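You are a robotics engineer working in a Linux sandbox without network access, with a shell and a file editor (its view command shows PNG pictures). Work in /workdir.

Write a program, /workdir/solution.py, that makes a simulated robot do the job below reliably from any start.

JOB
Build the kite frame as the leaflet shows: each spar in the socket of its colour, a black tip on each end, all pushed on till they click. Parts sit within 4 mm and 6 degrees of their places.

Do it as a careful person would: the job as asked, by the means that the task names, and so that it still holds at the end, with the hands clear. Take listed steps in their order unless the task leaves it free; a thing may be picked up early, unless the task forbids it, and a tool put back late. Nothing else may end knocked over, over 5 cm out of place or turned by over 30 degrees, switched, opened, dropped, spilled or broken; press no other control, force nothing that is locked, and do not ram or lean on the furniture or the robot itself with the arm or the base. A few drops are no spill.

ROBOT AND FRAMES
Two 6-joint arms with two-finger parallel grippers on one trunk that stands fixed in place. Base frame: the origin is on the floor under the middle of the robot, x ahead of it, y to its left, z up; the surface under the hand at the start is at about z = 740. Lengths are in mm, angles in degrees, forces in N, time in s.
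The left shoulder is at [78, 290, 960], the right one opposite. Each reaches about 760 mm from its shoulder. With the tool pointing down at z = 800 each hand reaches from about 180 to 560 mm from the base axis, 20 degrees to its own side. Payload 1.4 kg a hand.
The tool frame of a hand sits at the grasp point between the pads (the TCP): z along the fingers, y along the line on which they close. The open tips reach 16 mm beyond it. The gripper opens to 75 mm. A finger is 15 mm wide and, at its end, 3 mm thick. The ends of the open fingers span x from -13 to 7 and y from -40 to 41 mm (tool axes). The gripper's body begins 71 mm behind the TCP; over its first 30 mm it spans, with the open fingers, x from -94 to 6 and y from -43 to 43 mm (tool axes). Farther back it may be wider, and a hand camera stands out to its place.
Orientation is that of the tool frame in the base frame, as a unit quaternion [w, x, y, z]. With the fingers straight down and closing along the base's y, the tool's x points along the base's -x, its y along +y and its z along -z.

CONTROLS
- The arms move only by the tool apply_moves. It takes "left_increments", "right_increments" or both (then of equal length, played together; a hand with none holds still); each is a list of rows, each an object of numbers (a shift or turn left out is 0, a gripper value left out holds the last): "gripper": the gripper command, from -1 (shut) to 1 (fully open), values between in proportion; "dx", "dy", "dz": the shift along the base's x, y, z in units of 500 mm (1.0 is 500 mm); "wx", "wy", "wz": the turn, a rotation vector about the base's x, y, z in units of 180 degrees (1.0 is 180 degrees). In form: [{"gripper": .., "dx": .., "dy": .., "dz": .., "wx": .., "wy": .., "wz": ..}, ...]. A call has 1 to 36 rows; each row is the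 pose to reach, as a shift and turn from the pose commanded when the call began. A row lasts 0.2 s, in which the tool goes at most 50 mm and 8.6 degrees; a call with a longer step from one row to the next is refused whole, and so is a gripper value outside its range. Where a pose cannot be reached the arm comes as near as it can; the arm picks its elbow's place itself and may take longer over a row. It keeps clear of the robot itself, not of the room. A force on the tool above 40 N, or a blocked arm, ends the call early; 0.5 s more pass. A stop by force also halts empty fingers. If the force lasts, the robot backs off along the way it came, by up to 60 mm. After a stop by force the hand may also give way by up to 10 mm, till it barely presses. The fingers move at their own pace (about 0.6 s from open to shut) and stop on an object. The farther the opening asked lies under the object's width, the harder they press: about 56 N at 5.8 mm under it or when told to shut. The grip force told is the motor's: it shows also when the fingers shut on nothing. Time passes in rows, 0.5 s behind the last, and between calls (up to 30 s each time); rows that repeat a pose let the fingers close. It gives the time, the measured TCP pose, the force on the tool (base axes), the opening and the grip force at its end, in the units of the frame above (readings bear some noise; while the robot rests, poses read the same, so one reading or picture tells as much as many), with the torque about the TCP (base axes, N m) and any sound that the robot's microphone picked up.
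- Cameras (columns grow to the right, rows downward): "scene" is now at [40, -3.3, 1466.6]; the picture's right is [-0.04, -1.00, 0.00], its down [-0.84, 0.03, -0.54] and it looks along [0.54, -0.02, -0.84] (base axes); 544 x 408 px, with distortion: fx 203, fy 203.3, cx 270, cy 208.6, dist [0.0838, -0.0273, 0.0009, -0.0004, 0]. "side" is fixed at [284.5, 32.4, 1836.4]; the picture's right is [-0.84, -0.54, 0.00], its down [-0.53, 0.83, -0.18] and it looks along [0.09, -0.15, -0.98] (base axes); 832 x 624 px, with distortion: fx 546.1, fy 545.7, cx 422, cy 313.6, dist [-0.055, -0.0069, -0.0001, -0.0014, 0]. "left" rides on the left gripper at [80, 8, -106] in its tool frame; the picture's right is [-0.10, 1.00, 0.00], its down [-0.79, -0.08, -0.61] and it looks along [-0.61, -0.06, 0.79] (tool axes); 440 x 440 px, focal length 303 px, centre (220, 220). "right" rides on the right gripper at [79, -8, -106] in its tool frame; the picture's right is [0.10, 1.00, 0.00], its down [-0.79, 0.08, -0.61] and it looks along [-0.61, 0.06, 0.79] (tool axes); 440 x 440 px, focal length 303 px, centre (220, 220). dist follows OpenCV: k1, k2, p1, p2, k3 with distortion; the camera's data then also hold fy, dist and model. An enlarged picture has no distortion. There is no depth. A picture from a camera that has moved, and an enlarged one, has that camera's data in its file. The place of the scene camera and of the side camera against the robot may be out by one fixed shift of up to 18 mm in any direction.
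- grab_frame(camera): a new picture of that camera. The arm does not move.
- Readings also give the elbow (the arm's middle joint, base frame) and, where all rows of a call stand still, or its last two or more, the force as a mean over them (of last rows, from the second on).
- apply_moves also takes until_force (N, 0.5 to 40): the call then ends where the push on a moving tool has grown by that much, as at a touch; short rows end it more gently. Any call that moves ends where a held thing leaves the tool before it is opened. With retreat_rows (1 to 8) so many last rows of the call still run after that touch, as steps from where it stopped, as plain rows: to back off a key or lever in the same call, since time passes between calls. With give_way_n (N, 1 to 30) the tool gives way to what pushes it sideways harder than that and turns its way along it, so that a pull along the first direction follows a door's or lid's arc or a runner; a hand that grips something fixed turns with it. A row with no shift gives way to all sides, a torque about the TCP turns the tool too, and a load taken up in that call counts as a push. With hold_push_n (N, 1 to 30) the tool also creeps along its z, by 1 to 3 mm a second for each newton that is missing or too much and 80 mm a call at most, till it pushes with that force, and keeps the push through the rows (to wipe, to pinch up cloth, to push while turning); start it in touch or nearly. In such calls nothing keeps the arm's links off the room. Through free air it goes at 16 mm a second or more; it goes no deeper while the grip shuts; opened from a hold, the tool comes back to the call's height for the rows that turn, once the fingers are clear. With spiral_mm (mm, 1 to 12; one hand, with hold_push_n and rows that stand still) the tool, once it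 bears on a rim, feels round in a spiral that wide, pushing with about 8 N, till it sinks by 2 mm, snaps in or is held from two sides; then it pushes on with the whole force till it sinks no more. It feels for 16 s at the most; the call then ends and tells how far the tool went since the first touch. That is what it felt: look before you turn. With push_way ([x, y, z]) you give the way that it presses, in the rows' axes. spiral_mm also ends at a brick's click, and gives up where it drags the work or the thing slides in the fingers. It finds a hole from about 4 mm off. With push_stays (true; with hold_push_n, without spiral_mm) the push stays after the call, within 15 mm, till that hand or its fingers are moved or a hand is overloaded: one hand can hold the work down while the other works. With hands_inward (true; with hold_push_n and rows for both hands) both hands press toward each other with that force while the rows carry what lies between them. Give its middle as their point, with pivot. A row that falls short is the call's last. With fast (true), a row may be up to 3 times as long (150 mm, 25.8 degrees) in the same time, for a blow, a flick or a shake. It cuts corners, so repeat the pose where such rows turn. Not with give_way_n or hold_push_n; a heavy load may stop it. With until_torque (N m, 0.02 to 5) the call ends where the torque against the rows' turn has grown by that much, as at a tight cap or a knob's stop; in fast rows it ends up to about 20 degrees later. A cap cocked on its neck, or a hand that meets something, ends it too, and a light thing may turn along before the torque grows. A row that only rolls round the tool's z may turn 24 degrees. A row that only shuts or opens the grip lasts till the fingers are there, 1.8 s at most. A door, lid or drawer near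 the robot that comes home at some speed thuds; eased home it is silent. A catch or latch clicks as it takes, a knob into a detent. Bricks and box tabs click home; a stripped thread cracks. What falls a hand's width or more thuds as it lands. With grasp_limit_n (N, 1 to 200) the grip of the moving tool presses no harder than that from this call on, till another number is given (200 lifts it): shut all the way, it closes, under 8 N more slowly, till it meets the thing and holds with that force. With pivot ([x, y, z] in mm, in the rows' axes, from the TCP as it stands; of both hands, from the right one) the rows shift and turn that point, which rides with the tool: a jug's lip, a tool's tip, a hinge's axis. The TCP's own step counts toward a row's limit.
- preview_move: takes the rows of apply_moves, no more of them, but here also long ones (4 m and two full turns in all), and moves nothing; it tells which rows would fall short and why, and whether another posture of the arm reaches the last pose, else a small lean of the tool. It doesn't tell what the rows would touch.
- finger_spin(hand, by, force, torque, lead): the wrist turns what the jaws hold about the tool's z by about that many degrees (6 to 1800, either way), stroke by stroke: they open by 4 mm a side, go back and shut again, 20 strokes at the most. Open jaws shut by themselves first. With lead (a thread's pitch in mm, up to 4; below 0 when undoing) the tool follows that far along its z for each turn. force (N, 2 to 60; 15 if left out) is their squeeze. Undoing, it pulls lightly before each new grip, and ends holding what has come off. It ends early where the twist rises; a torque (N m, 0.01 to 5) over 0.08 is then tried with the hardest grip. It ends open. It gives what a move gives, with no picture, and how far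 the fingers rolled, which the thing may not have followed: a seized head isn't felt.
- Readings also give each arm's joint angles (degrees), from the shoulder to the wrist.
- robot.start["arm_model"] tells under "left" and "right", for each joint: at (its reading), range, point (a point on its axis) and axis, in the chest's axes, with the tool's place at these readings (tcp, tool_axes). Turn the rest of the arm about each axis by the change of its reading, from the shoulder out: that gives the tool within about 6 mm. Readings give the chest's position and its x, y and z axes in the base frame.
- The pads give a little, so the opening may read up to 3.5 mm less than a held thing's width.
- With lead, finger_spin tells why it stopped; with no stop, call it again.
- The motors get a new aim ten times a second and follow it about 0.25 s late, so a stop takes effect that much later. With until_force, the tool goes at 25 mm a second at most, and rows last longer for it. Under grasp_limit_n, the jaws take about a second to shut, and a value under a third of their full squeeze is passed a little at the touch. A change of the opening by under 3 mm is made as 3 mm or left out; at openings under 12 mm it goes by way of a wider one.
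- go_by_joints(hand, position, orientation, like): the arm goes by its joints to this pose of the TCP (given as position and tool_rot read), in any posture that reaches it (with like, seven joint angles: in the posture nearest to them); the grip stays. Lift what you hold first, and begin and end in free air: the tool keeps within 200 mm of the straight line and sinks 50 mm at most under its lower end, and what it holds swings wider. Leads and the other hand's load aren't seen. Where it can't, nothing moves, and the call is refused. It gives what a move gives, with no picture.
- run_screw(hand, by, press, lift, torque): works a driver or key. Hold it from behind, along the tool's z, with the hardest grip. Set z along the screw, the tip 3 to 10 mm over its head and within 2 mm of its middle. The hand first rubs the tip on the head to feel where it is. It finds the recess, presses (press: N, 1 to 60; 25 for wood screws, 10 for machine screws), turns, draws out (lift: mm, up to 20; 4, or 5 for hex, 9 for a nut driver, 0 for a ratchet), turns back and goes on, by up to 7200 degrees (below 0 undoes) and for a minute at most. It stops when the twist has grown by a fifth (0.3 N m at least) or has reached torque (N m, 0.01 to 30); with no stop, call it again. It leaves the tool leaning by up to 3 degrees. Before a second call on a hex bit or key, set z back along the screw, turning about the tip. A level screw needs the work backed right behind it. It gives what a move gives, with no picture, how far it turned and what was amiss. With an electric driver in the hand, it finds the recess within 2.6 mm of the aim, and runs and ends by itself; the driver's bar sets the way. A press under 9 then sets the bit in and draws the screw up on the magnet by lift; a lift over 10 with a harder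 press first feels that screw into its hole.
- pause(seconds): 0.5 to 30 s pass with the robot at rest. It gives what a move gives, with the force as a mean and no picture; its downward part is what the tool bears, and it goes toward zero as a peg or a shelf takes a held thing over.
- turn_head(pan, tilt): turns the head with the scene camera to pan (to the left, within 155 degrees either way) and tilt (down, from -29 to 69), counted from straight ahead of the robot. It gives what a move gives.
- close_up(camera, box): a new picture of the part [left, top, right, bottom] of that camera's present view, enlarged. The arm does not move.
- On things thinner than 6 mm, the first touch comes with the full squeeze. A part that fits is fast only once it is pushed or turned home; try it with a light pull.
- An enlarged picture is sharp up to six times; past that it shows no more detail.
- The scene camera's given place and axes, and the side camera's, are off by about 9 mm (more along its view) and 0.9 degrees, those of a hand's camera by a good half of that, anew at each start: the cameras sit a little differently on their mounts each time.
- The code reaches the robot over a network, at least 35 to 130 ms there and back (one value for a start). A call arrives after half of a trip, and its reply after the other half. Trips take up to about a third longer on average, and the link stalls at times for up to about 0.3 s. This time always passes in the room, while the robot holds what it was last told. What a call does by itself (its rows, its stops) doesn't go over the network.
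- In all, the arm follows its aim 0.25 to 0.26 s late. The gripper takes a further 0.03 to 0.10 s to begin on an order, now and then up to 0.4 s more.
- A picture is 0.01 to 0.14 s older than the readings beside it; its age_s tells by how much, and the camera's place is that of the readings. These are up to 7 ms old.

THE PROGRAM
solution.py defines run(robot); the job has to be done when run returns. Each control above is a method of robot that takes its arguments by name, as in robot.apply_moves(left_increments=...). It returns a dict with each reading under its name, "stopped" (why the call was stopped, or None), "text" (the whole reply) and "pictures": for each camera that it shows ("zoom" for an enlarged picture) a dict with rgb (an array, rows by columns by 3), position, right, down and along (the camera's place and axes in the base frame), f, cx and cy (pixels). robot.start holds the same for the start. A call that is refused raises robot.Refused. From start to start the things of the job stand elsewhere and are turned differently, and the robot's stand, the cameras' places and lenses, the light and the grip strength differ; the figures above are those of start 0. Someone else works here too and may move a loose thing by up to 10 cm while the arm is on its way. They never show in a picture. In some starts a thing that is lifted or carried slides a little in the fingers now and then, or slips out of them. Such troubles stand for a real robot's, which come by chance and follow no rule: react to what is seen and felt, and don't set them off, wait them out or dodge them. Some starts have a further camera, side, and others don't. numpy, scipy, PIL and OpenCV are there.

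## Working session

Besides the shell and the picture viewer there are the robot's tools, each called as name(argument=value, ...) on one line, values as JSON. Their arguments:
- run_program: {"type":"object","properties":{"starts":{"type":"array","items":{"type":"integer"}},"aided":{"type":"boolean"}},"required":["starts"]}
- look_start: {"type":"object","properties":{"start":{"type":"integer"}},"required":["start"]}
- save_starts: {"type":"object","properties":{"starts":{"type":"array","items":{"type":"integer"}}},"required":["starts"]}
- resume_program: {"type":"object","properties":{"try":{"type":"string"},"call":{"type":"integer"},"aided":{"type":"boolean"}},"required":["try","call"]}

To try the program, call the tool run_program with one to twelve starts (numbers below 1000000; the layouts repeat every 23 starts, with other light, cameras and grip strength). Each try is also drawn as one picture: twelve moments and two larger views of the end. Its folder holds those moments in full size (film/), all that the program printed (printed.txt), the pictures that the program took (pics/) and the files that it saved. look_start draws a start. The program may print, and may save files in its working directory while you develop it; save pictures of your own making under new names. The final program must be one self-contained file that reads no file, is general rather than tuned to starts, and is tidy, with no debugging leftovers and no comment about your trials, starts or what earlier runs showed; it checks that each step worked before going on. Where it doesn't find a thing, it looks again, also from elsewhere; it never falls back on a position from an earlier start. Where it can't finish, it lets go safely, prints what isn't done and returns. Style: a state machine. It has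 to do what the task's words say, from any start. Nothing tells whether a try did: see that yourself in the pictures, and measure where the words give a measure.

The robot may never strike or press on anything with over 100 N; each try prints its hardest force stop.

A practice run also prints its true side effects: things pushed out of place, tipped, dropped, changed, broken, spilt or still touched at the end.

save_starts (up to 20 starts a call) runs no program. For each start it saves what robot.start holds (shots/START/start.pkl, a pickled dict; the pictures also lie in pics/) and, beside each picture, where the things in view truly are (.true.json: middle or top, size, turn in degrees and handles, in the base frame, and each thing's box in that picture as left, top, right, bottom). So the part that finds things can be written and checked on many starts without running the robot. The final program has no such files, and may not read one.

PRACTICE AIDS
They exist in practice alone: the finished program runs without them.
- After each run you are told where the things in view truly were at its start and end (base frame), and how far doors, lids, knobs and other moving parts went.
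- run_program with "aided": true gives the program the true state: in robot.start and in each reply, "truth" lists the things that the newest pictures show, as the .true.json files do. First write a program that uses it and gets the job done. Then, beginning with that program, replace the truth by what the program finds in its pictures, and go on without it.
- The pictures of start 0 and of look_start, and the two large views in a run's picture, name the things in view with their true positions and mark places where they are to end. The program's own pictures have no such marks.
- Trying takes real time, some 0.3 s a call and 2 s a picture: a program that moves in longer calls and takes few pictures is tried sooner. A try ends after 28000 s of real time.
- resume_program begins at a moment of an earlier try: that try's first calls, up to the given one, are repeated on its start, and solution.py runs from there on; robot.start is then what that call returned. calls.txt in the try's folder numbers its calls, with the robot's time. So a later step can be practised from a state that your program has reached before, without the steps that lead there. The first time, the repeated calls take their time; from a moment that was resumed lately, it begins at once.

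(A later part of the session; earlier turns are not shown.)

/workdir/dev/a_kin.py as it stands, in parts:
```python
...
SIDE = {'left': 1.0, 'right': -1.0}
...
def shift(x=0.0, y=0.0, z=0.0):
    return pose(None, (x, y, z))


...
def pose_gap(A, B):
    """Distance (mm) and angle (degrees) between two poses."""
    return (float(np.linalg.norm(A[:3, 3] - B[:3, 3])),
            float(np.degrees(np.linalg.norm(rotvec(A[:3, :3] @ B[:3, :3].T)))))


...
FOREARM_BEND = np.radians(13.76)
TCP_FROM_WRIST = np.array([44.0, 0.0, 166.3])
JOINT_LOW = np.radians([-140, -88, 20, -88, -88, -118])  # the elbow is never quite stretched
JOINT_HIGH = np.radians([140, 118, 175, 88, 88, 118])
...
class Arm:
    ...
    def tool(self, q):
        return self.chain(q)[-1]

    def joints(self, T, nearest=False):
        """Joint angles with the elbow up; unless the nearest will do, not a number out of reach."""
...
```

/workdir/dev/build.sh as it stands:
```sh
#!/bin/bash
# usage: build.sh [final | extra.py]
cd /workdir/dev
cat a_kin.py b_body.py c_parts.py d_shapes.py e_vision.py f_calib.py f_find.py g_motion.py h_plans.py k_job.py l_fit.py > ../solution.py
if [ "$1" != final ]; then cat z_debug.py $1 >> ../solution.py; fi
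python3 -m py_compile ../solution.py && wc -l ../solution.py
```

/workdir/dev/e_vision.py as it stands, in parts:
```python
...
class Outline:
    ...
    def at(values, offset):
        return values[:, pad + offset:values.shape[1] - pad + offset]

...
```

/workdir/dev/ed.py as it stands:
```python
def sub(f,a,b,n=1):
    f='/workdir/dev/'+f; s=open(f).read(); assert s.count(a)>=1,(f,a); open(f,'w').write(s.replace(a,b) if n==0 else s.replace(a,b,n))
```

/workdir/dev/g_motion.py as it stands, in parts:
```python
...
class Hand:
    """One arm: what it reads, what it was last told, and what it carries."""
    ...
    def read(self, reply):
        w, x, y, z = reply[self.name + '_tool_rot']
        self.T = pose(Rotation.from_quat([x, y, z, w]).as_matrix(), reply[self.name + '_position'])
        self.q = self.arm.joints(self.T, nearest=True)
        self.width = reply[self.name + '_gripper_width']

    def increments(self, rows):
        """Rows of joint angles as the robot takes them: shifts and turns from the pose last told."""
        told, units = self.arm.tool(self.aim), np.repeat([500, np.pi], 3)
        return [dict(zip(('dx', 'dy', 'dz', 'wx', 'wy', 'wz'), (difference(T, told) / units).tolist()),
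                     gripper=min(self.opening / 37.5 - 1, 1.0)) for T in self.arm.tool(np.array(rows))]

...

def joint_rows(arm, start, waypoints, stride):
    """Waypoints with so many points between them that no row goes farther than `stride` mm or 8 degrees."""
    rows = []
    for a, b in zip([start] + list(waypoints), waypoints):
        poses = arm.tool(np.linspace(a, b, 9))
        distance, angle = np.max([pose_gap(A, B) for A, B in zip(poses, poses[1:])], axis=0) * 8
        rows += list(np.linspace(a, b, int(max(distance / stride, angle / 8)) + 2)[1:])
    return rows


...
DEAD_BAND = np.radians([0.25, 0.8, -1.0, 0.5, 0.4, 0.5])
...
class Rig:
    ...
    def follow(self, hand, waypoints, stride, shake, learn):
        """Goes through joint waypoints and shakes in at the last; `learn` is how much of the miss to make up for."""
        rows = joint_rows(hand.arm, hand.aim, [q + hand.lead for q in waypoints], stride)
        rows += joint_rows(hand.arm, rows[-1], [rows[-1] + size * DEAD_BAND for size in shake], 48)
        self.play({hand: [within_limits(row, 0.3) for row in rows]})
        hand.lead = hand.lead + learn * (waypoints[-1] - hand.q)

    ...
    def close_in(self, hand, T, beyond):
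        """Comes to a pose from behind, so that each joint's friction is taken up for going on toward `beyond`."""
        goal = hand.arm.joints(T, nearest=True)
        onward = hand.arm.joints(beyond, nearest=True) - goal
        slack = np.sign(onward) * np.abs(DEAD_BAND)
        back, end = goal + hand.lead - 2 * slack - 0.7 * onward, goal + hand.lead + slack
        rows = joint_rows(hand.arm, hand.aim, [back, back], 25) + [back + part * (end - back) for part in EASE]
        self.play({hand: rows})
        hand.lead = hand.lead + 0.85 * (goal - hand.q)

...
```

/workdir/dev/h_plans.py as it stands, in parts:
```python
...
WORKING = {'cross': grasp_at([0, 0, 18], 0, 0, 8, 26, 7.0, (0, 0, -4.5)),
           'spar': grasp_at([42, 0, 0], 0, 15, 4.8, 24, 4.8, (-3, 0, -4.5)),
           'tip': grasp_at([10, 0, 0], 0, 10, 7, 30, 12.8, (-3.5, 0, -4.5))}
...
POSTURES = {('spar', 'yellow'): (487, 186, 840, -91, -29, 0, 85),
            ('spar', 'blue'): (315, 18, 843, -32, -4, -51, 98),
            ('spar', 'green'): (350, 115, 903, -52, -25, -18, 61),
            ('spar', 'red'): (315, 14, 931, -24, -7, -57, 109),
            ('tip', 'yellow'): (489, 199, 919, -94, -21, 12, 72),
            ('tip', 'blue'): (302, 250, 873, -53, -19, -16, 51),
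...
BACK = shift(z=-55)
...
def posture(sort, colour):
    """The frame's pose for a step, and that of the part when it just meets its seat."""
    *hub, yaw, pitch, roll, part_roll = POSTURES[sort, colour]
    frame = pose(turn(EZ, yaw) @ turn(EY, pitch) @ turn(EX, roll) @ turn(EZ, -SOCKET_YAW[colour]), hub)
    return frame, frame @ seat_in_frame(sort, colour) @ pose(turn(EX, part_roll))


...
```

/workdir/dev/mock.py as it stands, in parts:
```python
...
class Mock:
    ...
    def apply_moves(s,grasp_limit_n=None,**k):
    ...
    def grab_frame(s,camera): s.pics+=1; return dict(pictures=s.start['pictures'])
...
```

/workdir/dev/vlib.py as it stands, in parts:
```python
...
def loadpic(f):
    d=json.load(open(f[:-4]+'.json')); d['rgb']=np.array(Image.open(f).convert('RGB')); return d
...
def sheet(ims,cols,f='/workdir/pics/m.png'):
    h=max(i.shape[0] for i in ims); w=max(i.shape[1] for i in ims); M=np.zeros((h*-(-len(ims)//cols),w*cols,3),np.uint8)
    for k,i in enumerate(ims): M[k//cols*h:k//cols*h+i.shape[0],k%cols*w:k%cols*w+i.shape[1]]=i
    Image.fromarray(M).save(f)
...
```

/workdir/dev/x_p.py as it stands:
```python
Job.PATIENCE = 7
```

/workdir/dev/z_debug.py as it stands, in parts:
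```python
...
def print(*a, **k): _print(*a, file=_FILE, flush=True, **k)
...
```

View /workdir/pics/m.png

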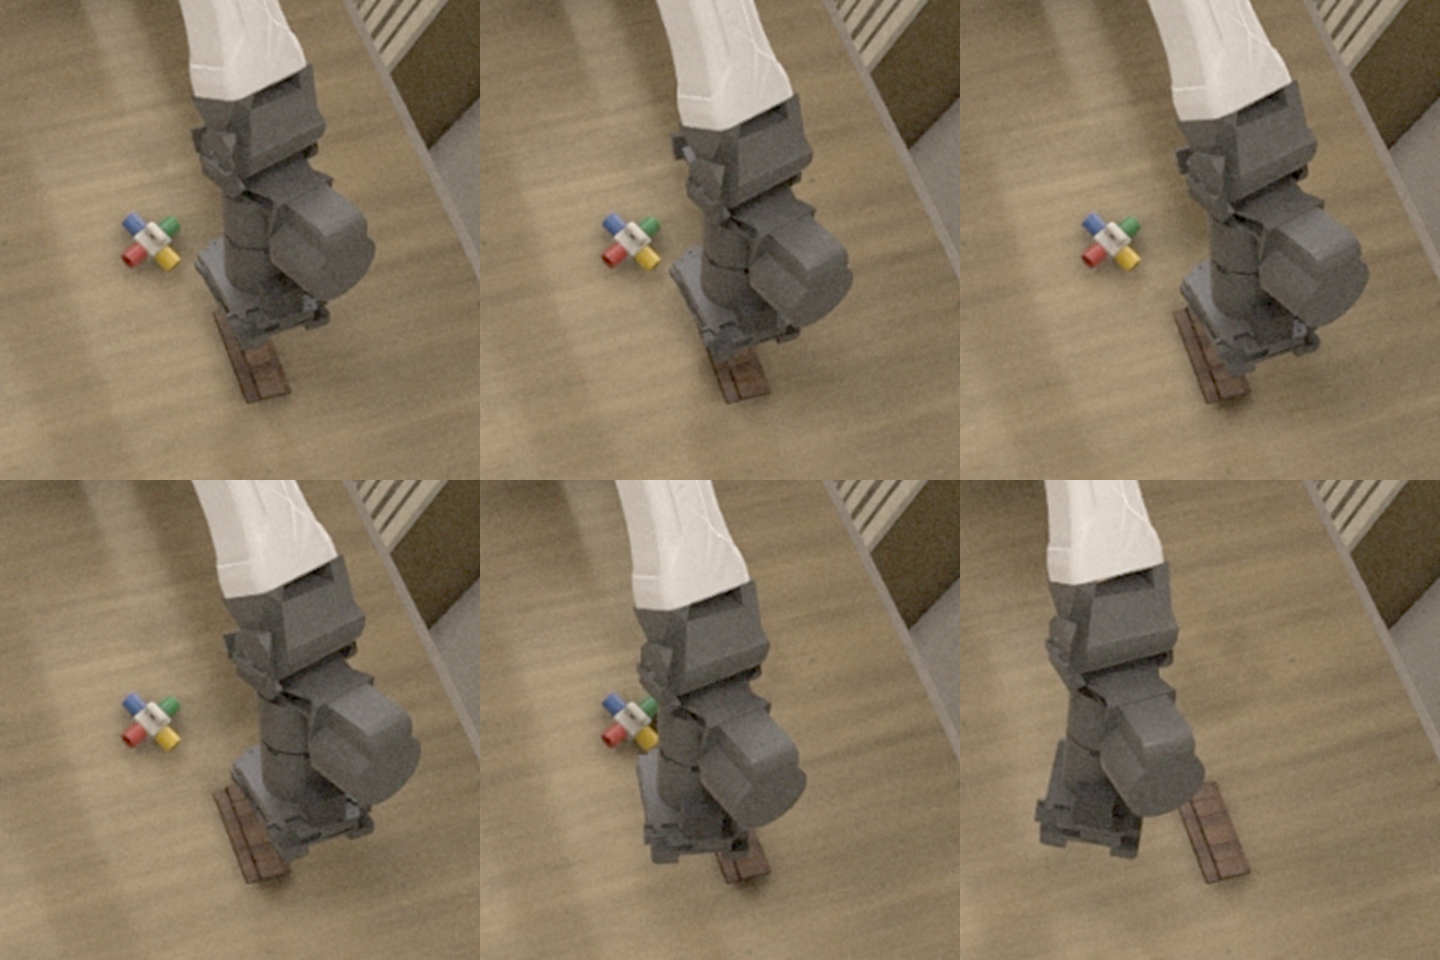

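```bash
cd /workdir/dev; export OMP_NUM_THREADS=1; cat > x_r.py <<'E'

import glob
def run(robot):
    d = '/workdir/runs/038_start192'
    st = pickle.load(open(d + '/start.pkl', 'rb')); h = Hand('left', st)
    m = [m for m in pickle.load(open(d + '/tracks.pkl', 'rb'))['moves'] if m['call'] == 59][0]
    h.aim = m['before']['left'][0]; h.opening = 0
    def show(tag, r):
        z = robot.grab_frame(camera='left'); h.read(z)
        t = [t['centre'] for t in z.get('truth', []) if t['name'] == 'spar tip' and t['centre'][1] > 300]
        _print(tag, r.get('time'), np.degrees(h.q)[1:4], h.T[:3, 3], r.get('left_ft_force'), 'true-read', np.array(t[0]) - h.T[:3, 3] if t else None)
    def go(q, n):
        rows = list(np.linspace(h.aim, np.radians(q), n + 1)[1:]); r = robot.apply_moves(left_increments=h.increments(rows)); h.aim = rows[-1]; return r
    robot.pause(seconds=5)
    for q2 in (45, 38, 32, 28, 25, 21):
        q1 = 62 + (45 - q2) * 0.5
        show(f'q2 {q2}', go([13, q1, q2, 158 - q1 - q2, -5, 16], 6))
        for _ in range(2): show('     ', robot.pause(seconds=0.5))
    for n in (3, 10):
        show(f'out in {n}', go([13, 62, 45, 51, -5, 16], n))
        for _ in range(2): show('     ', robot.pause(seconds=0.5))
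        show(f'back in {n}', go([13, 72, 25, 61, -5, 16], n))
        for _ in range(2): show('     ', robot.pause(seconds=0.5))
E
./build.sh x_r.py
```

```text
1823 ../solution.py
```

resume_program(try="038_start192", call=59, aided=true)

```text
start 192: the program crashed; ended at 126 s after 3 calls; force stops 0; side effects: kf tip2 is still touched; picture: runs/041_start192/film.png
truly, at the start (base frame, mm): centre cross middle [464.0, 402.0, 757.0], turned -155.0 degrees; yellow spar middle [505.0, -33.0, 759.0], turned -59.0 degrees; spar tip middle [570.0, 460.0, 761.0], turned 0.0 degrees; blue spar middle [495.0, 1.0, 759.0], turned -59.0 degrees; spar tip middle [374.0, -262.0, 761.0], turned -2.0 degrees; red spar middle [478.0, 30.0, 759.0], turned -59.0 degrees; spar tip middle [614.0, 460.0, 761.0], turned 0.0 degrees; green spar middle [530.0, -57.0, 759.0], turned -59.0 degrees; spar tip middle [418.0, -264.0, 761.0], turned -2.0 degrees; tip board middle [395.0, -264.0, 748.0], turned -92.0 degrees; tip board middle [591.0, 459.0, 748.0], turned -89.0 degrees
truly, at the end (base frame, mm): centre cross middle [464.0, 402.0, 757.0], turned -155.0 degrees; yellow spar middle [505.0, -33.0, 759.0], turned -59.0 degrees; spar tip middle [236.0, -151.0, 747.0], turned -135.0 degrees; blue spar middle [495.0, 1.0, 759.0], turned -59.0 degrees; spar tip middle [374.0, -262.0, 761.0], turned -2.0 degrees; red spar middle [478.0, 30.0, 759.0], turned -59.0 degrees; spar tip middle [603.0, 455.0, 817.0], turned -3.0 degrees; green spar middle [530.0, -57.0, 759.0], turned -59.0 degrees; spar tip middle [418.0, -264.0, 761.0], turned -2.0 degrees; tip board middle [591.0, 457.0, 748.0], turned -91.0 degrees; tip board middle [395.0,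 -264.0, 748.0], turned -92.0 degrees
Traceback (most recent call last):
  File "solution.py", line 1817, in run
    show(f'q2 {q2}', go([13, q1, q2, 158 - q1 - q2, -5, 16], 6))
    ~~~~^^^^^^^^^^^^^^^^^^^^^^^^^^^^^^^^^^^^^^^^^^^^^^^^^^^^^^^^
  File "solution.py", line 1809, in show
    z = robot.grab_frame(camera='left'); h.read(z)
                                         ~~~~~~^^^
  File "solution.py", line 809, in read
    w, x, y, z = reply[self.name + '_tool_rot']
                 ~~~~~^^^^^^^^^^^^^^^^^^^^^^^^^
KeyError: 'left_tool_rot'
```

```bash
cd /workdir/dev; sed -i "s/z = robot.grab_frame(camera='left'); h.read(z)/z = robot.grab_frame(camera='left'); h.read(r)/" x_r.py; ./build.sh x_r.py
```

```text
1823 ../solution.py
```

resume_program(try="038_start192", call=59, aided=true)

```text
start 192: the program ran to its end; ended at 166 s after 61 calls; force stops 0; side effects: kf tip2 is still touched; picture: runs/042_start192/film.png
truly, at the start (base frame, mm): centre cross middle [464.0, 402.0, 757.0], turned -155.0 degrees; yellow spar middle [505.0, -33.0, 759.0], turned -59.0 degrees; spar tip middle [570.0, 460.0, 761.0], turned 0.0 degrees; blue spar middle [495.0, 1.0, 759.0], turned -59.0 degrees; spar tip middle [374.0, -262.0, 761.0], turned -2.0 degrees; red spar middle [478.0, 30.0, 759.0], turned -59.0 degrees; spar tip middle [614.0, 460.0, 761.0], turned 0.0 degrees; green spar middle [530.0, -57.0, 759.0], turned -59.0 degrees; spar tip middle [418.0, -264.0, 761.0], turned -2.0 degrees; tip board middle [395.0, -264.0, 748.0], turned -92.0 degrees; tip board middle [591.0, 459.0, 748.0], turned -89.0 degrees
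truly, at the end (base frame, mm): centre cross middle [464.0, 402.0, 757.0], turned -155.0 degrees; yellow spar middle [505.0, -33.0, 759.0], turned -59.0 degrees; spar tip middle [236.0, -151.0, 747.0], turned -135.0 degrees; blue spar middle [495.0, 1.0, 759.0], turned -59.0 degrees; spar tip middle [374.0, -262.0, 761.0], turned -2.0 degrees; red spar middle [478.0, 30.0, 759.0], turned -59.0 degrees; spar tip middle [593.0, 453.0, 812.0], turned -4.0 degrees; green spar middle [530.0, -57.0, 759.0], turned -59.0 degrees; spar tip middle [418.0, -264.0, 761.0], turned -2.0 degrees; tip board middle [591.0, 457.0, 748.0], turned -91.0 degrees; tip board middle [395.0, -264.0, 748.0], turned -92.0 degrees
read [ 6.   4.6 -2.2]
      130.8 [64.8 39.7 53.5] [600.9 451.4 832.2] [-4.1, -1.5, 0.1] true-read [ 6.1  4.6 -2.2]
      132.0 [64.8 39.7 53.5] [600.9 451.5 832.3] [-2.6, 0.3, -0.5] true-read [ 6.1  4.5 -2.3]
q2 32 133.9 [68.1 31.8 57.6] [608.4 453.1 838.4] [0.8, 0.4, 1.3] true-read [ 1.6  3.9 -2.4]
      135.1 [67.9 32.3 57.3] [608.5 453.2 838.6] [4.0, 0.1, 1.1] true-read [ 1.5  3.8 -2.6]
      136.2 [67.9 32.3 57.2] [608.5 453.2 838.5] [2.9, 1.0, 2.1] true-read [ 1.5  3.8 -3.5]
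q2 28 138.1 [69.9 28.8 59.2] [609.4 453.4 836.4] [7.0, 1.4, 3.3] true-read [-2.4  2.6 -5.4]
      139.3 [70.  28.8 59.4] [608.2 453.  834.6] [6.9, 2.0, 1.3] true-read [-2.2  3.  -4.6]
      140.4 [70.  28.8 59.4] [608.2 453.  834.6] [6.2, 2.3, 0.9] true-read [-2.2  3.  -4.6]
q2 25 142.3 [72.  26.6 60.6] [607.  453.3 826.3] [9.3, 1.8, -0.8] true-read [-7.   0.7 -6.3]
      143.5 [71.6 27.4 60.1] [607.1 453.4 826.4] [8.7, 1.2, -0.4] true-read [-7.1  0.6 -6.4]
      144.6 [72.1 26.5 60.7] [607.  453.4 826.4] [8.9, 0.9, -0.1] true-read [-7.   1.6 -6.4]
q2 21 146.5 [73.7 24.5 61.7] [606.3 452.8 819.8] [10.2, 2.3, -1.4] true-read [-12.3   0.2  -6.8]
      147.7 [74.4 23.1 62.4] [606.8 453.1 820. ] [10.4, 2.7, -1.3] true-read [-14.8  -0.1  -8. ]
      148.8 [74.4 23.  62.5] [606.8 453.1 820.1] [10.1, 2.5, -1.7] true-read [-14.8  -0.1  -8.1]
out in 3 150.1 [62.3 45.3 50.1] [596.4 451.  829. ] [9.8, 1.7, 0.6] true-read [-51.4 -10.  -37. ]
      151.2 [59.9 47.3 48.8] [598.6 450.8 842.2] [-13.1, -2.8, -1.8] true-read [-60.6 -11.8 -70.2]
      152.4 [60.7 46.9 49.9] [594.  449.7 835.8] [-13.4, -2.2, -1.0] true-read [-26.   -2.7 -36.8]
back in 3 153.7 [71.2 26.8 60.9] [606.9 452.3 832.3] [-7.0, -1.9, -0.3] true-read [19.1  8.7 13.7]
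      154.8 [72.9 25.  61.4] [607.6 452.6 824.9] [10.1, 1.6, -0.5] true-read [21.4  9.4 32.1]
      156.0 [73.1 24.9 61.5] [607.4 452.4 824. ] [10.0, 1.7, -1.2] true-read [-9.4  1.6 -7. ]
out in 10 158.7 [61.6 45.4 50.1] [597.6 450.9 834.8] [-2.3, -1.4, -0.2] true-read [-38.6  -5.9 -48.8]
      159.9 [61.7 46.2 50.8] [591.2 449.6 829. ] [-10.2, -2.1, -2.0] true-read [ -0.2   3.4 -11. ]
      161.0 [61.7 45.8 50.7] [593.3 449.8 831.5] [-9.8, -1.5, -0.8] true-read [ 7.7  5.2 -2.5]
back in 10 163.8 [73.8 24.6 63.3] [599.3 450.3 817.4] [-2.0, -0.5, -1.4] true-read [31.7 11.7 44.6]
      164.9 [73.9 23.6 62. ] [607.7 452.8 822.4] [9.5, 2.7, -0.3] true-read [ 2.3  4.2 10.6]
      166.2 [73.5 24.8 61.6] [606.1 452.4 820.2] [8.3, 2.4, -0.6] true-read [-13.1   0.6  -8.2]
```

```bash
cd /workdir/dev; python3 - <<'E'
s=open('x_r.py').read()
s=s[:s.index("    for q2 in (45, 38")]
s=s.replace("""_print(tag, r.get('time'), np.degrees(h.q)[1:4], h.T[:3, 3], r.get('left_ft_force'), 'true-read', np.array(t[0]) - h.T[:3, 3] if t else None)""",
 """_print(tag, (np.array(t[0]) - h.T[:3, 3])[[0, 2]].round().astype(int) if t else None, end=' ')""")
s+="""    def at(q2):
        q1 = 58 + (45 - q2) * 0.5
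        return [13, q1, q2, 158 - q1 - q2, -5, 16]
    go(at(45), 6); robot.pause(seconds=3)
    for a, b in ((45, 70), (40, 60), (36, 55), (33, 52), (30, 50), (27, 47)):
        for q2 in (a, b):
            show(f'\\nto {q2}', go(at(q2), 3))
            for _ in range(3): show('', robot.pause(seconds=0.5))
"""
open('x_r.py','w').write(s)
E
./build.sh x_r.py
```

```text
1822 ../solution.py
```

resume_program(try="038_start192", call=59, aided=true)

```text
start 192: the program ran to its end; ended at 186 s after 99 calls; force stops 0; side effects: kf tip2 on the floor; picture: runs/043_start192/film.png
truly, at the start (base frame, mm): centre cross middle [464.0, 402.0, 757.0], turned -155.0 degrees; yellow spar middle [505.0, -33.0, 759.0], turned -59.0 degrees; spar tip middle [570.0, 460.0, 761.0], turned 0.0 degrees; blue spar middle [495.0, 1.0, 759.0], turned -59.0 degrees; spar tip middle [374.0, -262.0, 761.0], turned -2.0 degrees; red spar middle [478.0, 30.0, 759.0], turned -59.0 degrees; spar tip middle [614.0, 460.0, 761.0], turned 0.0 degrees; green spar middle [530.0, -57.0, 759.0], turned -59.0 degrees; spar tip middle [418.0, -264.0, 761.0], turned -2.0 degrees; tip board middle [395.0, -264.0, 748.0], turned -92.0 degrees; tip board middle [591.0, 459.0, 748.0], turned -89.0 degrees
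truly, at the end (base frame, mm): centre cross middle [464.0, 402.0, 757.0], turned -155.0 degrees; yellow spar middle [505.0, -33.0, 759.0], turned -59.0 degrees; spar tip middle [236.0, -151.0, 747.0], turned -135.0 degrees; blue spar middle [495.0, 1.0, 759.0], turned -59.0 degrees; spar tip middle [374.0, -262.0, 761.0], turned -2.0 degrees; red spar middle [478.0, 30.0, 759.0], turned -59.0 degrees; green spar middle [530.0, -57.0, 759.0], turned -59.0 degrees; spar tip middle [418.0, -264.0, 761.0], turned -2.0 degrees; tip board middle [591.0, 457.0, 748.0], turned -91.0 degrees; tip board middle [395.0, -264.0, 748.0], turned -92.0 degrees

to 45 [ 8 -3]  [ 8 -2]  [ 8 -2]  [ 9 -3] 
to 70 [ -2 -16]  [11 -2]  [12 -2]  [12 -3] 
to 40 [27 26]  [ 8 -3]  [ 8 -3]  [ 8 -3] 
to 60 [ -6 -20]  [11 -2]  [11 -2]  [11 -3] 
to 36 [26 24]  [ 5 -5]  [ 5 -4]  [ 5 -4] 
to 55 [-13 -29]  [10 -2]  [10 -2]  [10 -2] 
to 33 [25 24]  [ 3 -5]  [ 3 -5]  [ 3 -5] 
to 52 [-17 -31]  None  None  None 
to 30 None  None  None  None 
to 50 None  None  None  None 
to 27 None  None  None  None 
to 47 None  None  None  None
```

```bash
cd /workdir/dev; export OMP_NUM_THREADS=1; mkdir -p bak/c11; cp [a-l]_*.py bak/c11/; python3 - <<'E'
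from ed import sub
sub('a_kin.py', "JOINT_LOW = np.radians([-140, -88, 20, -88, -88, -118])  # the elbow is never quite stretched", "JOINT_LOW = np.radians([-140, -88, 29, -88, -88, -118])  # the elbow is never quite stretched")
sub('g_motion.py', '''def joint_rows(arm, start, waypoints, stride):
    """Waypoints with so many points between them that no row goes farther than `stride` mm or 8 degrees."""
    rows = []
    for a, b in zip([start] + list(waypoints), waypoints):
        poses = arm.tool(np.linspace(a, b, 9))
        distance, angle = np.max([pose_gap(A, B) for A, B in zip(poses, poses[1:])], axis=0) * 8
        rows += list(np.linspace(a, b, int(max(distance / stride, angle / 8)) + 2)[1:])
    return rows
''', '''def joint_rows(arm, start, waypoints, stride, stretch=0.12):
    """Waypoints with so many points between them that no row goes farther than `stride` mm or 8 degrees.

    The hand strays from its readings when a nearly straight elbow hurries, so a row changes 1 / bend by `stretch` at most.
    """
    rows, parts = [], np.linspace(0, 1, 17)
    for a, b in zip([start] + list(waypoints), waypoints):
        way = a + parts[:, None] * (b - a)
        poses, flatness = arm.tool(way), 1 / (way[:, 2] - FOREARM_BEND)
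        steps = np.column_stack([[pose_gap(A, B) for A, B in zip(poses, poses[1:])], np.abs(np.diff(flatness))])
        counts = np.append(0, np.cumsum((steps / (stride, 8, stretch)).max(1)))
        rows += list(a + np.interp(np.linspace(0, counts[-1], int(counts[-1]) + 2)[1:], counts, parts)[:, None] * (b - a))
    return rows
''')
sub('g_motion.py', "[rows[-1] + size * DEAD_BAND for size in shake], 48)", "[rows[-1] + size * DEAD_BAND for size in shake], 48, np.inf)")
sub('g_motion.py', "joint_rows(hand.arm, hand.aim, [back, back], 25)", "joint_rows(hand.arm, hand.aim, [back, back], 25, np.inf)")
s=open('x_r.py').read()
s=s.replace("rows = list(np.linspace(h.aim, np.radians(q), n + 1)[1:])","rows = joint_rows(h.arm, h.aim, [np.radians(q)], 40); _print(len(rows), end=' ')")
s=s.replace("((45, 70), (40, 60), (36, 55), (33, 52), (30, 50), (27, 47))","((30, 50), (36, 70))").replace("range(3): show('',","range(1): show('',")
open('x_r.py','w').write(s)
E
./build.sh x_r.py; cat > t84.py <<'E'
exec(open('/workdir/dev/vlib.py').read())
np.set_printoptions(precision=0)
st=pickle.load(open('/workdir/runs/038_start192/start.pkl','rb')); H={n:Hand(n,st) for n in SIDE}
for k in POSTURES:
    f,p=posture(*k); d=SEAT=None
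    print(k,np.degrees(H['left'].arm.joints(f@WORKING['cross'].T)),[np.degrees(H['right'].arm.joints(p@shift(x)@WORKING[k[0]].T@B))[2].round() for x in(-15,20) for B in(shift(),BACK)])
rng=np.random.default_rng(0); worst=np.zeros(2); arm=H['left'].arm
for i in range(400):
    a,b=rng.uniform(JOINT_LOW,JOINT_HIGH,(2,6)); b=a+(b-a)*rng.choice([1,.5,.1])
    rows=np.array([a]+joint_rows(arm,a,[b],40)); T=arm.tool(rows); assert np.allclose(rows[-1],b)
    worst=np.maximum(worst,np.max([pose_gap(A,B) for A,B in zip(T,T[1:])],0))
print(worst.tolist(), joint_rows(arm,a,[a,a],40))
E
python3 t84.py
```

```text
1827 ../solution.py
('spar', 'yellow') [  3.  43.  83.  56.  29. -86.] [np.float64(105.0), np.float64(116.0), np.float64(113.0), np.float64(124.0)]
('spar', 'blue') [-26.  40.  93.  51.  51.  10.] [np.float64(126.0), np.float64(128.0), np.float64(119.0), np.float64(121.0)]
('spar', 'green') [-11.  15. 109.  50.  30. -47.] [np.float64(107.0), np.float64(109.0), np.float64(106.0), np.float64(108.0)]
('spar', 'red') [-28.  12. 109.  47.  56.  83.] [np.float64(114.0), np.float64(113.0), np.float64(106.0), np.float64(104.0)]
('tip', 'yellow') [  2.  26.  89.  55.  22. -89.] [np.float64(115.0), np.float64(123.0), np.float64(122.0), np.float64(130.0)]
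('tip', 'blue') [ -1.   4. 120.  58.  25.  55.] [np.float64(83.0), np.float64(84.0), np.float64(82.0), np.float64(82.0)]
('tip', 'green') [-11.   5. 119.  48.  29. -48.] [np.float64(101.0), np.float64(99.0), np.float64(98.0), np.float64(96.0)]
('tip', 'red') [-33.  26.  91.  62.  63.  86.] [np.float64(96.0), np.float64(92.0), np.float64(86.0), np.float64(81.0)]
[41.44245595641296, 8.232763441344453] [array([-2.,  1.,  3.,  1., -1.,  0.]), array([-2.,  1.,  3.,  1., -1.,  0.])]
```

resume_program(try="038_start192", call=59, aided=true)

```text
start 192: the program ran to its end; ended at 144 s after 19 calls; force stops 0; side effects: kf tip2 on the floor; picture: runs/044_start192/film.png
truly, at the start (base frame, mm): centre cross middle [464.0, 402.0, 757.0], turned -155.0 degrees; yellow spar middle [505.0, -33.0, 759.0], turned -59.0 degrees; spar tip middle [570.0, 460.0, 761.0], turned 0.0 degrees; blue spar middle [495.0, 1.0, 759.0], turned -59.0 degrees; spar tip middle [374.0, -262.0, 761.0], turned -2.0 degrees; red spar middle [478.0, 30.0, 759.0], turned -59.0 degrees; spar tip middle [614.0, 460.0, 761.0], turned 0.0 degrees; green spar middle [530.0, -57.0, 759.0], turned -59.0 degrees; spar tip middle [418.0, -264.0, 761.0], turned -2.0 degrees; tip board middle [395.0, -264.0, 748.0], turned -92.0 degrees; tip board middle [591.0, 459.0, 748.0], turned -89.0 degrees
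truly, at the end (base frame, mm): centre cross middle [367.0, 392.0, 757.0], turned -157.0 degrees; yellow spar middle [505.0, -33.0, 759.0], turned -59.0 degrees; spar tip middle [236.0, -151.0, 747.0], turned -135.0 degrees; blue spar middle [495.0, 1.0, 759.0], turned -59.0 degrees; spar tip middle [374.0, -262.0, 761.0], turned -2.0 degrees; red spar middle [478.0, 30.0, 759.0], turned -59.0 degrees; green spar middle [530.0, -57.0, 759.0], turned -59.0 degrees; spar tip middle [418.0, -264.0, 761.0], turned -2.0 degrees; tip board middle [591.0, 457.0, 748.0], turned -91.0 degrees; tip board middle [395.0, -264.0, 748.0], turned -92.0 degrees
2 15 
to 30 [ 2 -4]  [ 2 -4] 17 
to 50 None  None 9 
to 36 None  None 13 
to 70 None  None
```

```bash
cd /workdir/dev; sed -i 's/q1 = 58 + (45 - q2)/q1 = 63 + (45 - q2)/; s/((30, 50), (36, 70))/((31, 50), (36, 70), (45, 90))/' x_r.py; sed -i "s/end=' ')$/end=' ')/; s/if t else None, end=' ')/if t else None, r.get('left_gripper_width'), re.findall('heard.*', r['text']), end=' ')/" x_r.py; ./build.sh x_r.py
```

```text
1827 ../solution.py
```

resume_program(try="038_start192", call=59, aided=true)

```text
start 192: the program ran to its end; ended at 153 s after 27 calls; force stops 0; side effects: kf tip2 is still touched; picture: runs/045_start192/film.png
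truly, at the start (base frame, mm): centre cross middle [464.0, 402.0, 757.0], turned -155.0 degrees; yellow spar middle [505.0, -33.0, 759.0], turned -59.0 degrees; spar tip middle [570.0, 460.0, 761.0], turned 0.0 degrees; blue spar middle [495.0, 1.0, 759.0], turned -59.0 degrees; spar tip middle [374.0, -262.0, 761.0], turned -2.0 degrees; red spar middle [478.0, 30.0, 759.0], turned -59.0 degrees; spar tip middle [614.0, 460.0, 761.0], turned 0.0 degrees; green spar middle [530.0, -57.0, 759.0], turned -59.0 degrees; spar tip middle [418.0, -264.0, 761.0], turned -2.0 degrees; tip board middle [395.0, -264.0, 748.0], turned -92.0 degrees; tip board middle [591.0, 459.0, 748.0], turned -89.0 degrees
truly, at the end (base frame, mm): centre cross middle [464.0, 402.0, 757.0], turned -155.0 degrees; yellow spar middle [505.0, -33.0, 759.0], turned -59.0 degrees; spar tip middle [236.0, -151.0, 747.0], turned -135.0 degrees; blue spar middle [495.0, 1.0, 759.0], turned -59.0 degrees; spar tip middle [374.0, -262.0, 761.0], turned -2.0 degrees; red spar middle [478.0, 30.0, 759.0], turned -59.0 degrees; spar tip middle [521.0, 436.0, 806.0], turned -8.0 degrees; green spar middle [530.0, -57.0, 759.0], turned -59.0 degrees; spar tip middle [418.0, -264.0, 761.0], turned -2.0 degrees; tip board middle [591.0, 457.0, 748.0], turned -91.0 degrees; tip board middle [395.0, -264.0, 748.0], turned -92.0 degrees
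1 13 
to 31 [ 0 -3] 25.0 []  [ 0 -3] 25.0 [] 15 
to 50 [10 -2] 25.0 []  [10 -1] 25.0 [] 9 
to 36 [ 4 -2] 25.0 []  [ 4 -2] 25.0 [] 13 
to 70 [12 -2] 24.7 []  [12 -1] 24.7 [] 7 
to 45 [ 8 -1] 24.7 []  [ 8 -1] 24.7 [] 10 
to 90 [12 -1] 24.7 []  [13 -1] 24.7 []
```

```bash
cd /workdir/runs; grep -l "slipped" 0[23]*/log.txt 0[23]*/printed.txt 2>/dev/null | tr '\n' ' '; echo; grep -h "heard" 04[34]*/printed.txt | head; ls 044_start192/pics | grep png | tr '\n' ' '; cat 044_start192/calls.txt | tail -20 | tr '\n' ';'
```

```text
027_start14/log.txt 
074_zoom.png 081_left.png 083_left.png 085_left.png 087_left.png 089_left.png 091_left.png 094_left.png 096_left.png 59 118.1 s close_up;60 123.7 s pause;61 124.7 s apply_moves;62 128.3 s pause;63 131.9 s apply_moves;64 131.9 s grab_frame;65 133.0 s pause;66 133.1 s grab_frame;67 134.5 s apply_moves;68 134.6 s grab_frame;69 135.7 s pause;70 135.8 s grab_frame;71 137.4 s apply_moves;72 137.4 s grab_frame;73 138.5 s pause;74 138.6 s grab_frame;75 142.3 s apply_moves;76 142.4 s grab_frame;77 143.5 s pause;78 143.5 s grab_frame;
```

View /workdir/runs/044_start192/film.png

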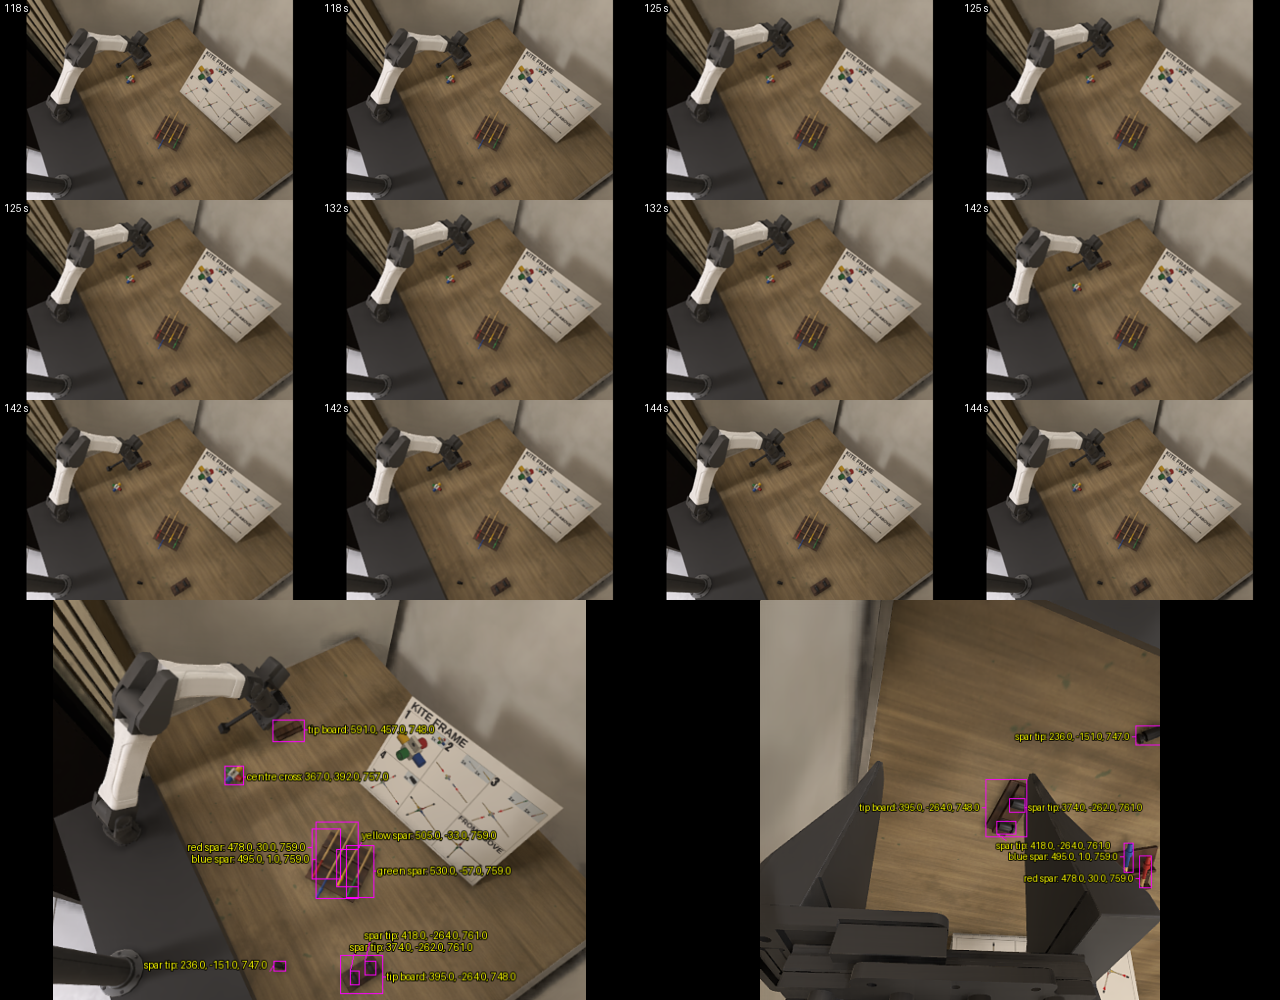

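```bash
cd /workdir/dev; cat > t85.py <<'E'
exec(open('/workdir/dev/vlib.py').read())
ims=[]
for run,n in (('044',4),('045',4),('042',4)):
    fs=sorted(glob.glob(f'/workdir/runs/{run}_start192/pics/*left.png'))
    fs=fs[:n] if run=='044' else [fs[0],fs[3],fs[-4],fs[-1]]
    for f in fs:
        im=loadpic(f)['rgb'][130:290,140:300]
        ims.append(cv2.resize(((im/255)**.5*255).astype(np.uint8),(360,360),interpolation=cv2.INTER_CUBIC))
sheet(ims,4)
E
python3 t85.py
```

```text
(no output)
```

View /workdir/pics/m.png

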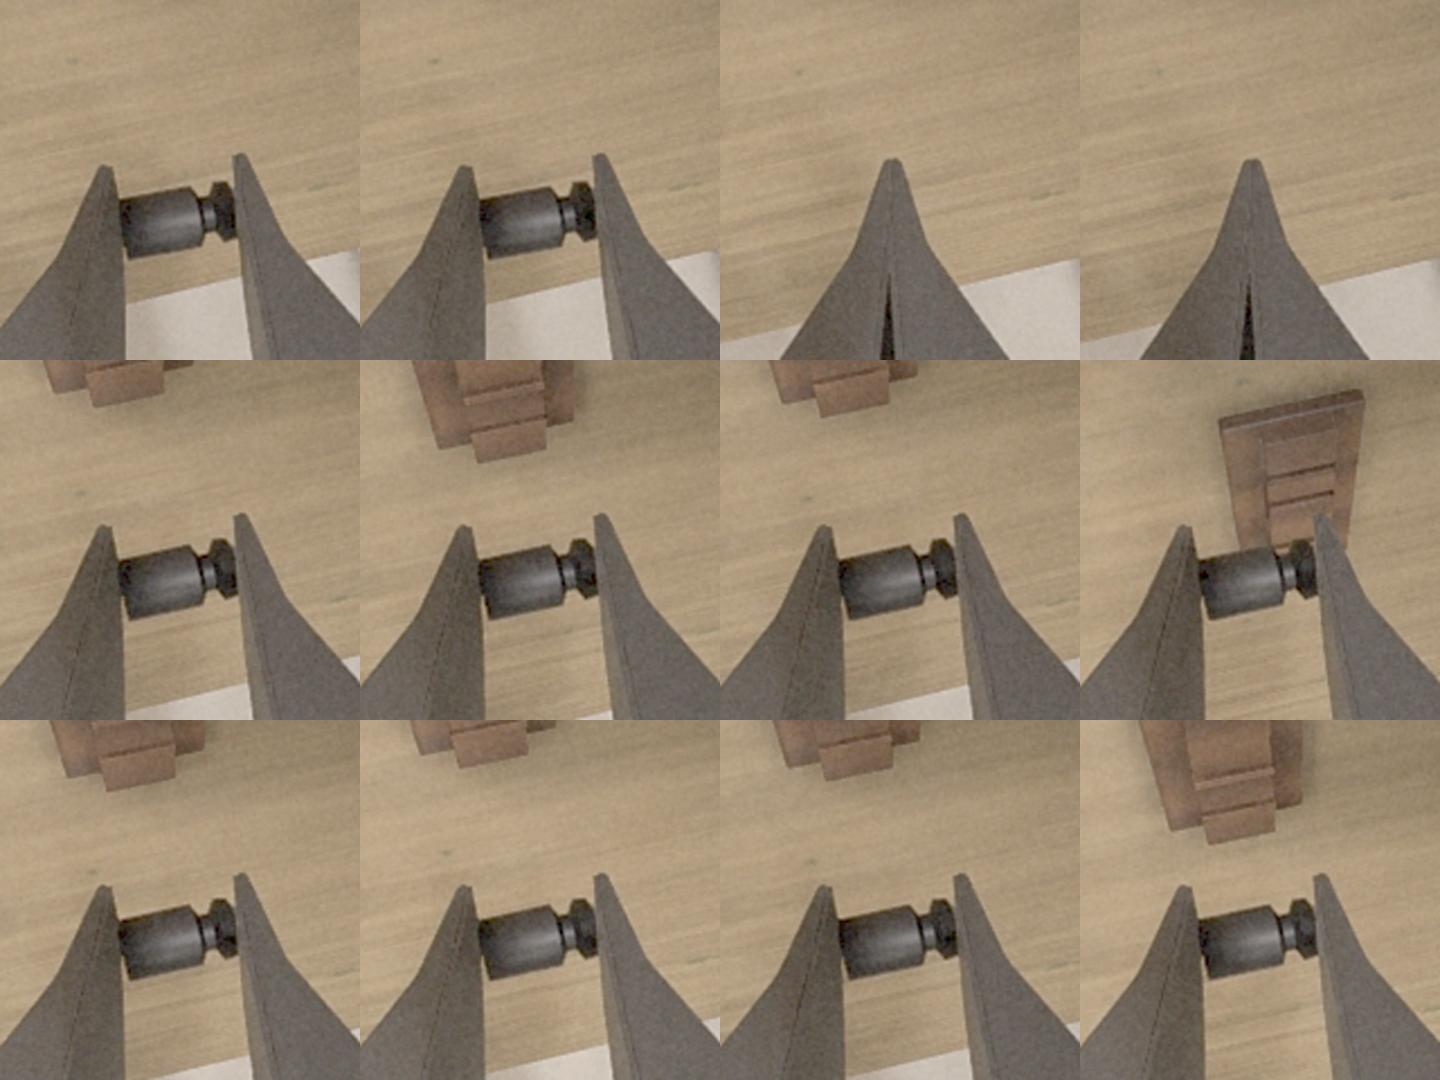

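```bash
cd /workdir/dev; export OMP_NUM_THREADS=1; ./build.sh x_p.py
```

```text
1806 ../solution.py
```

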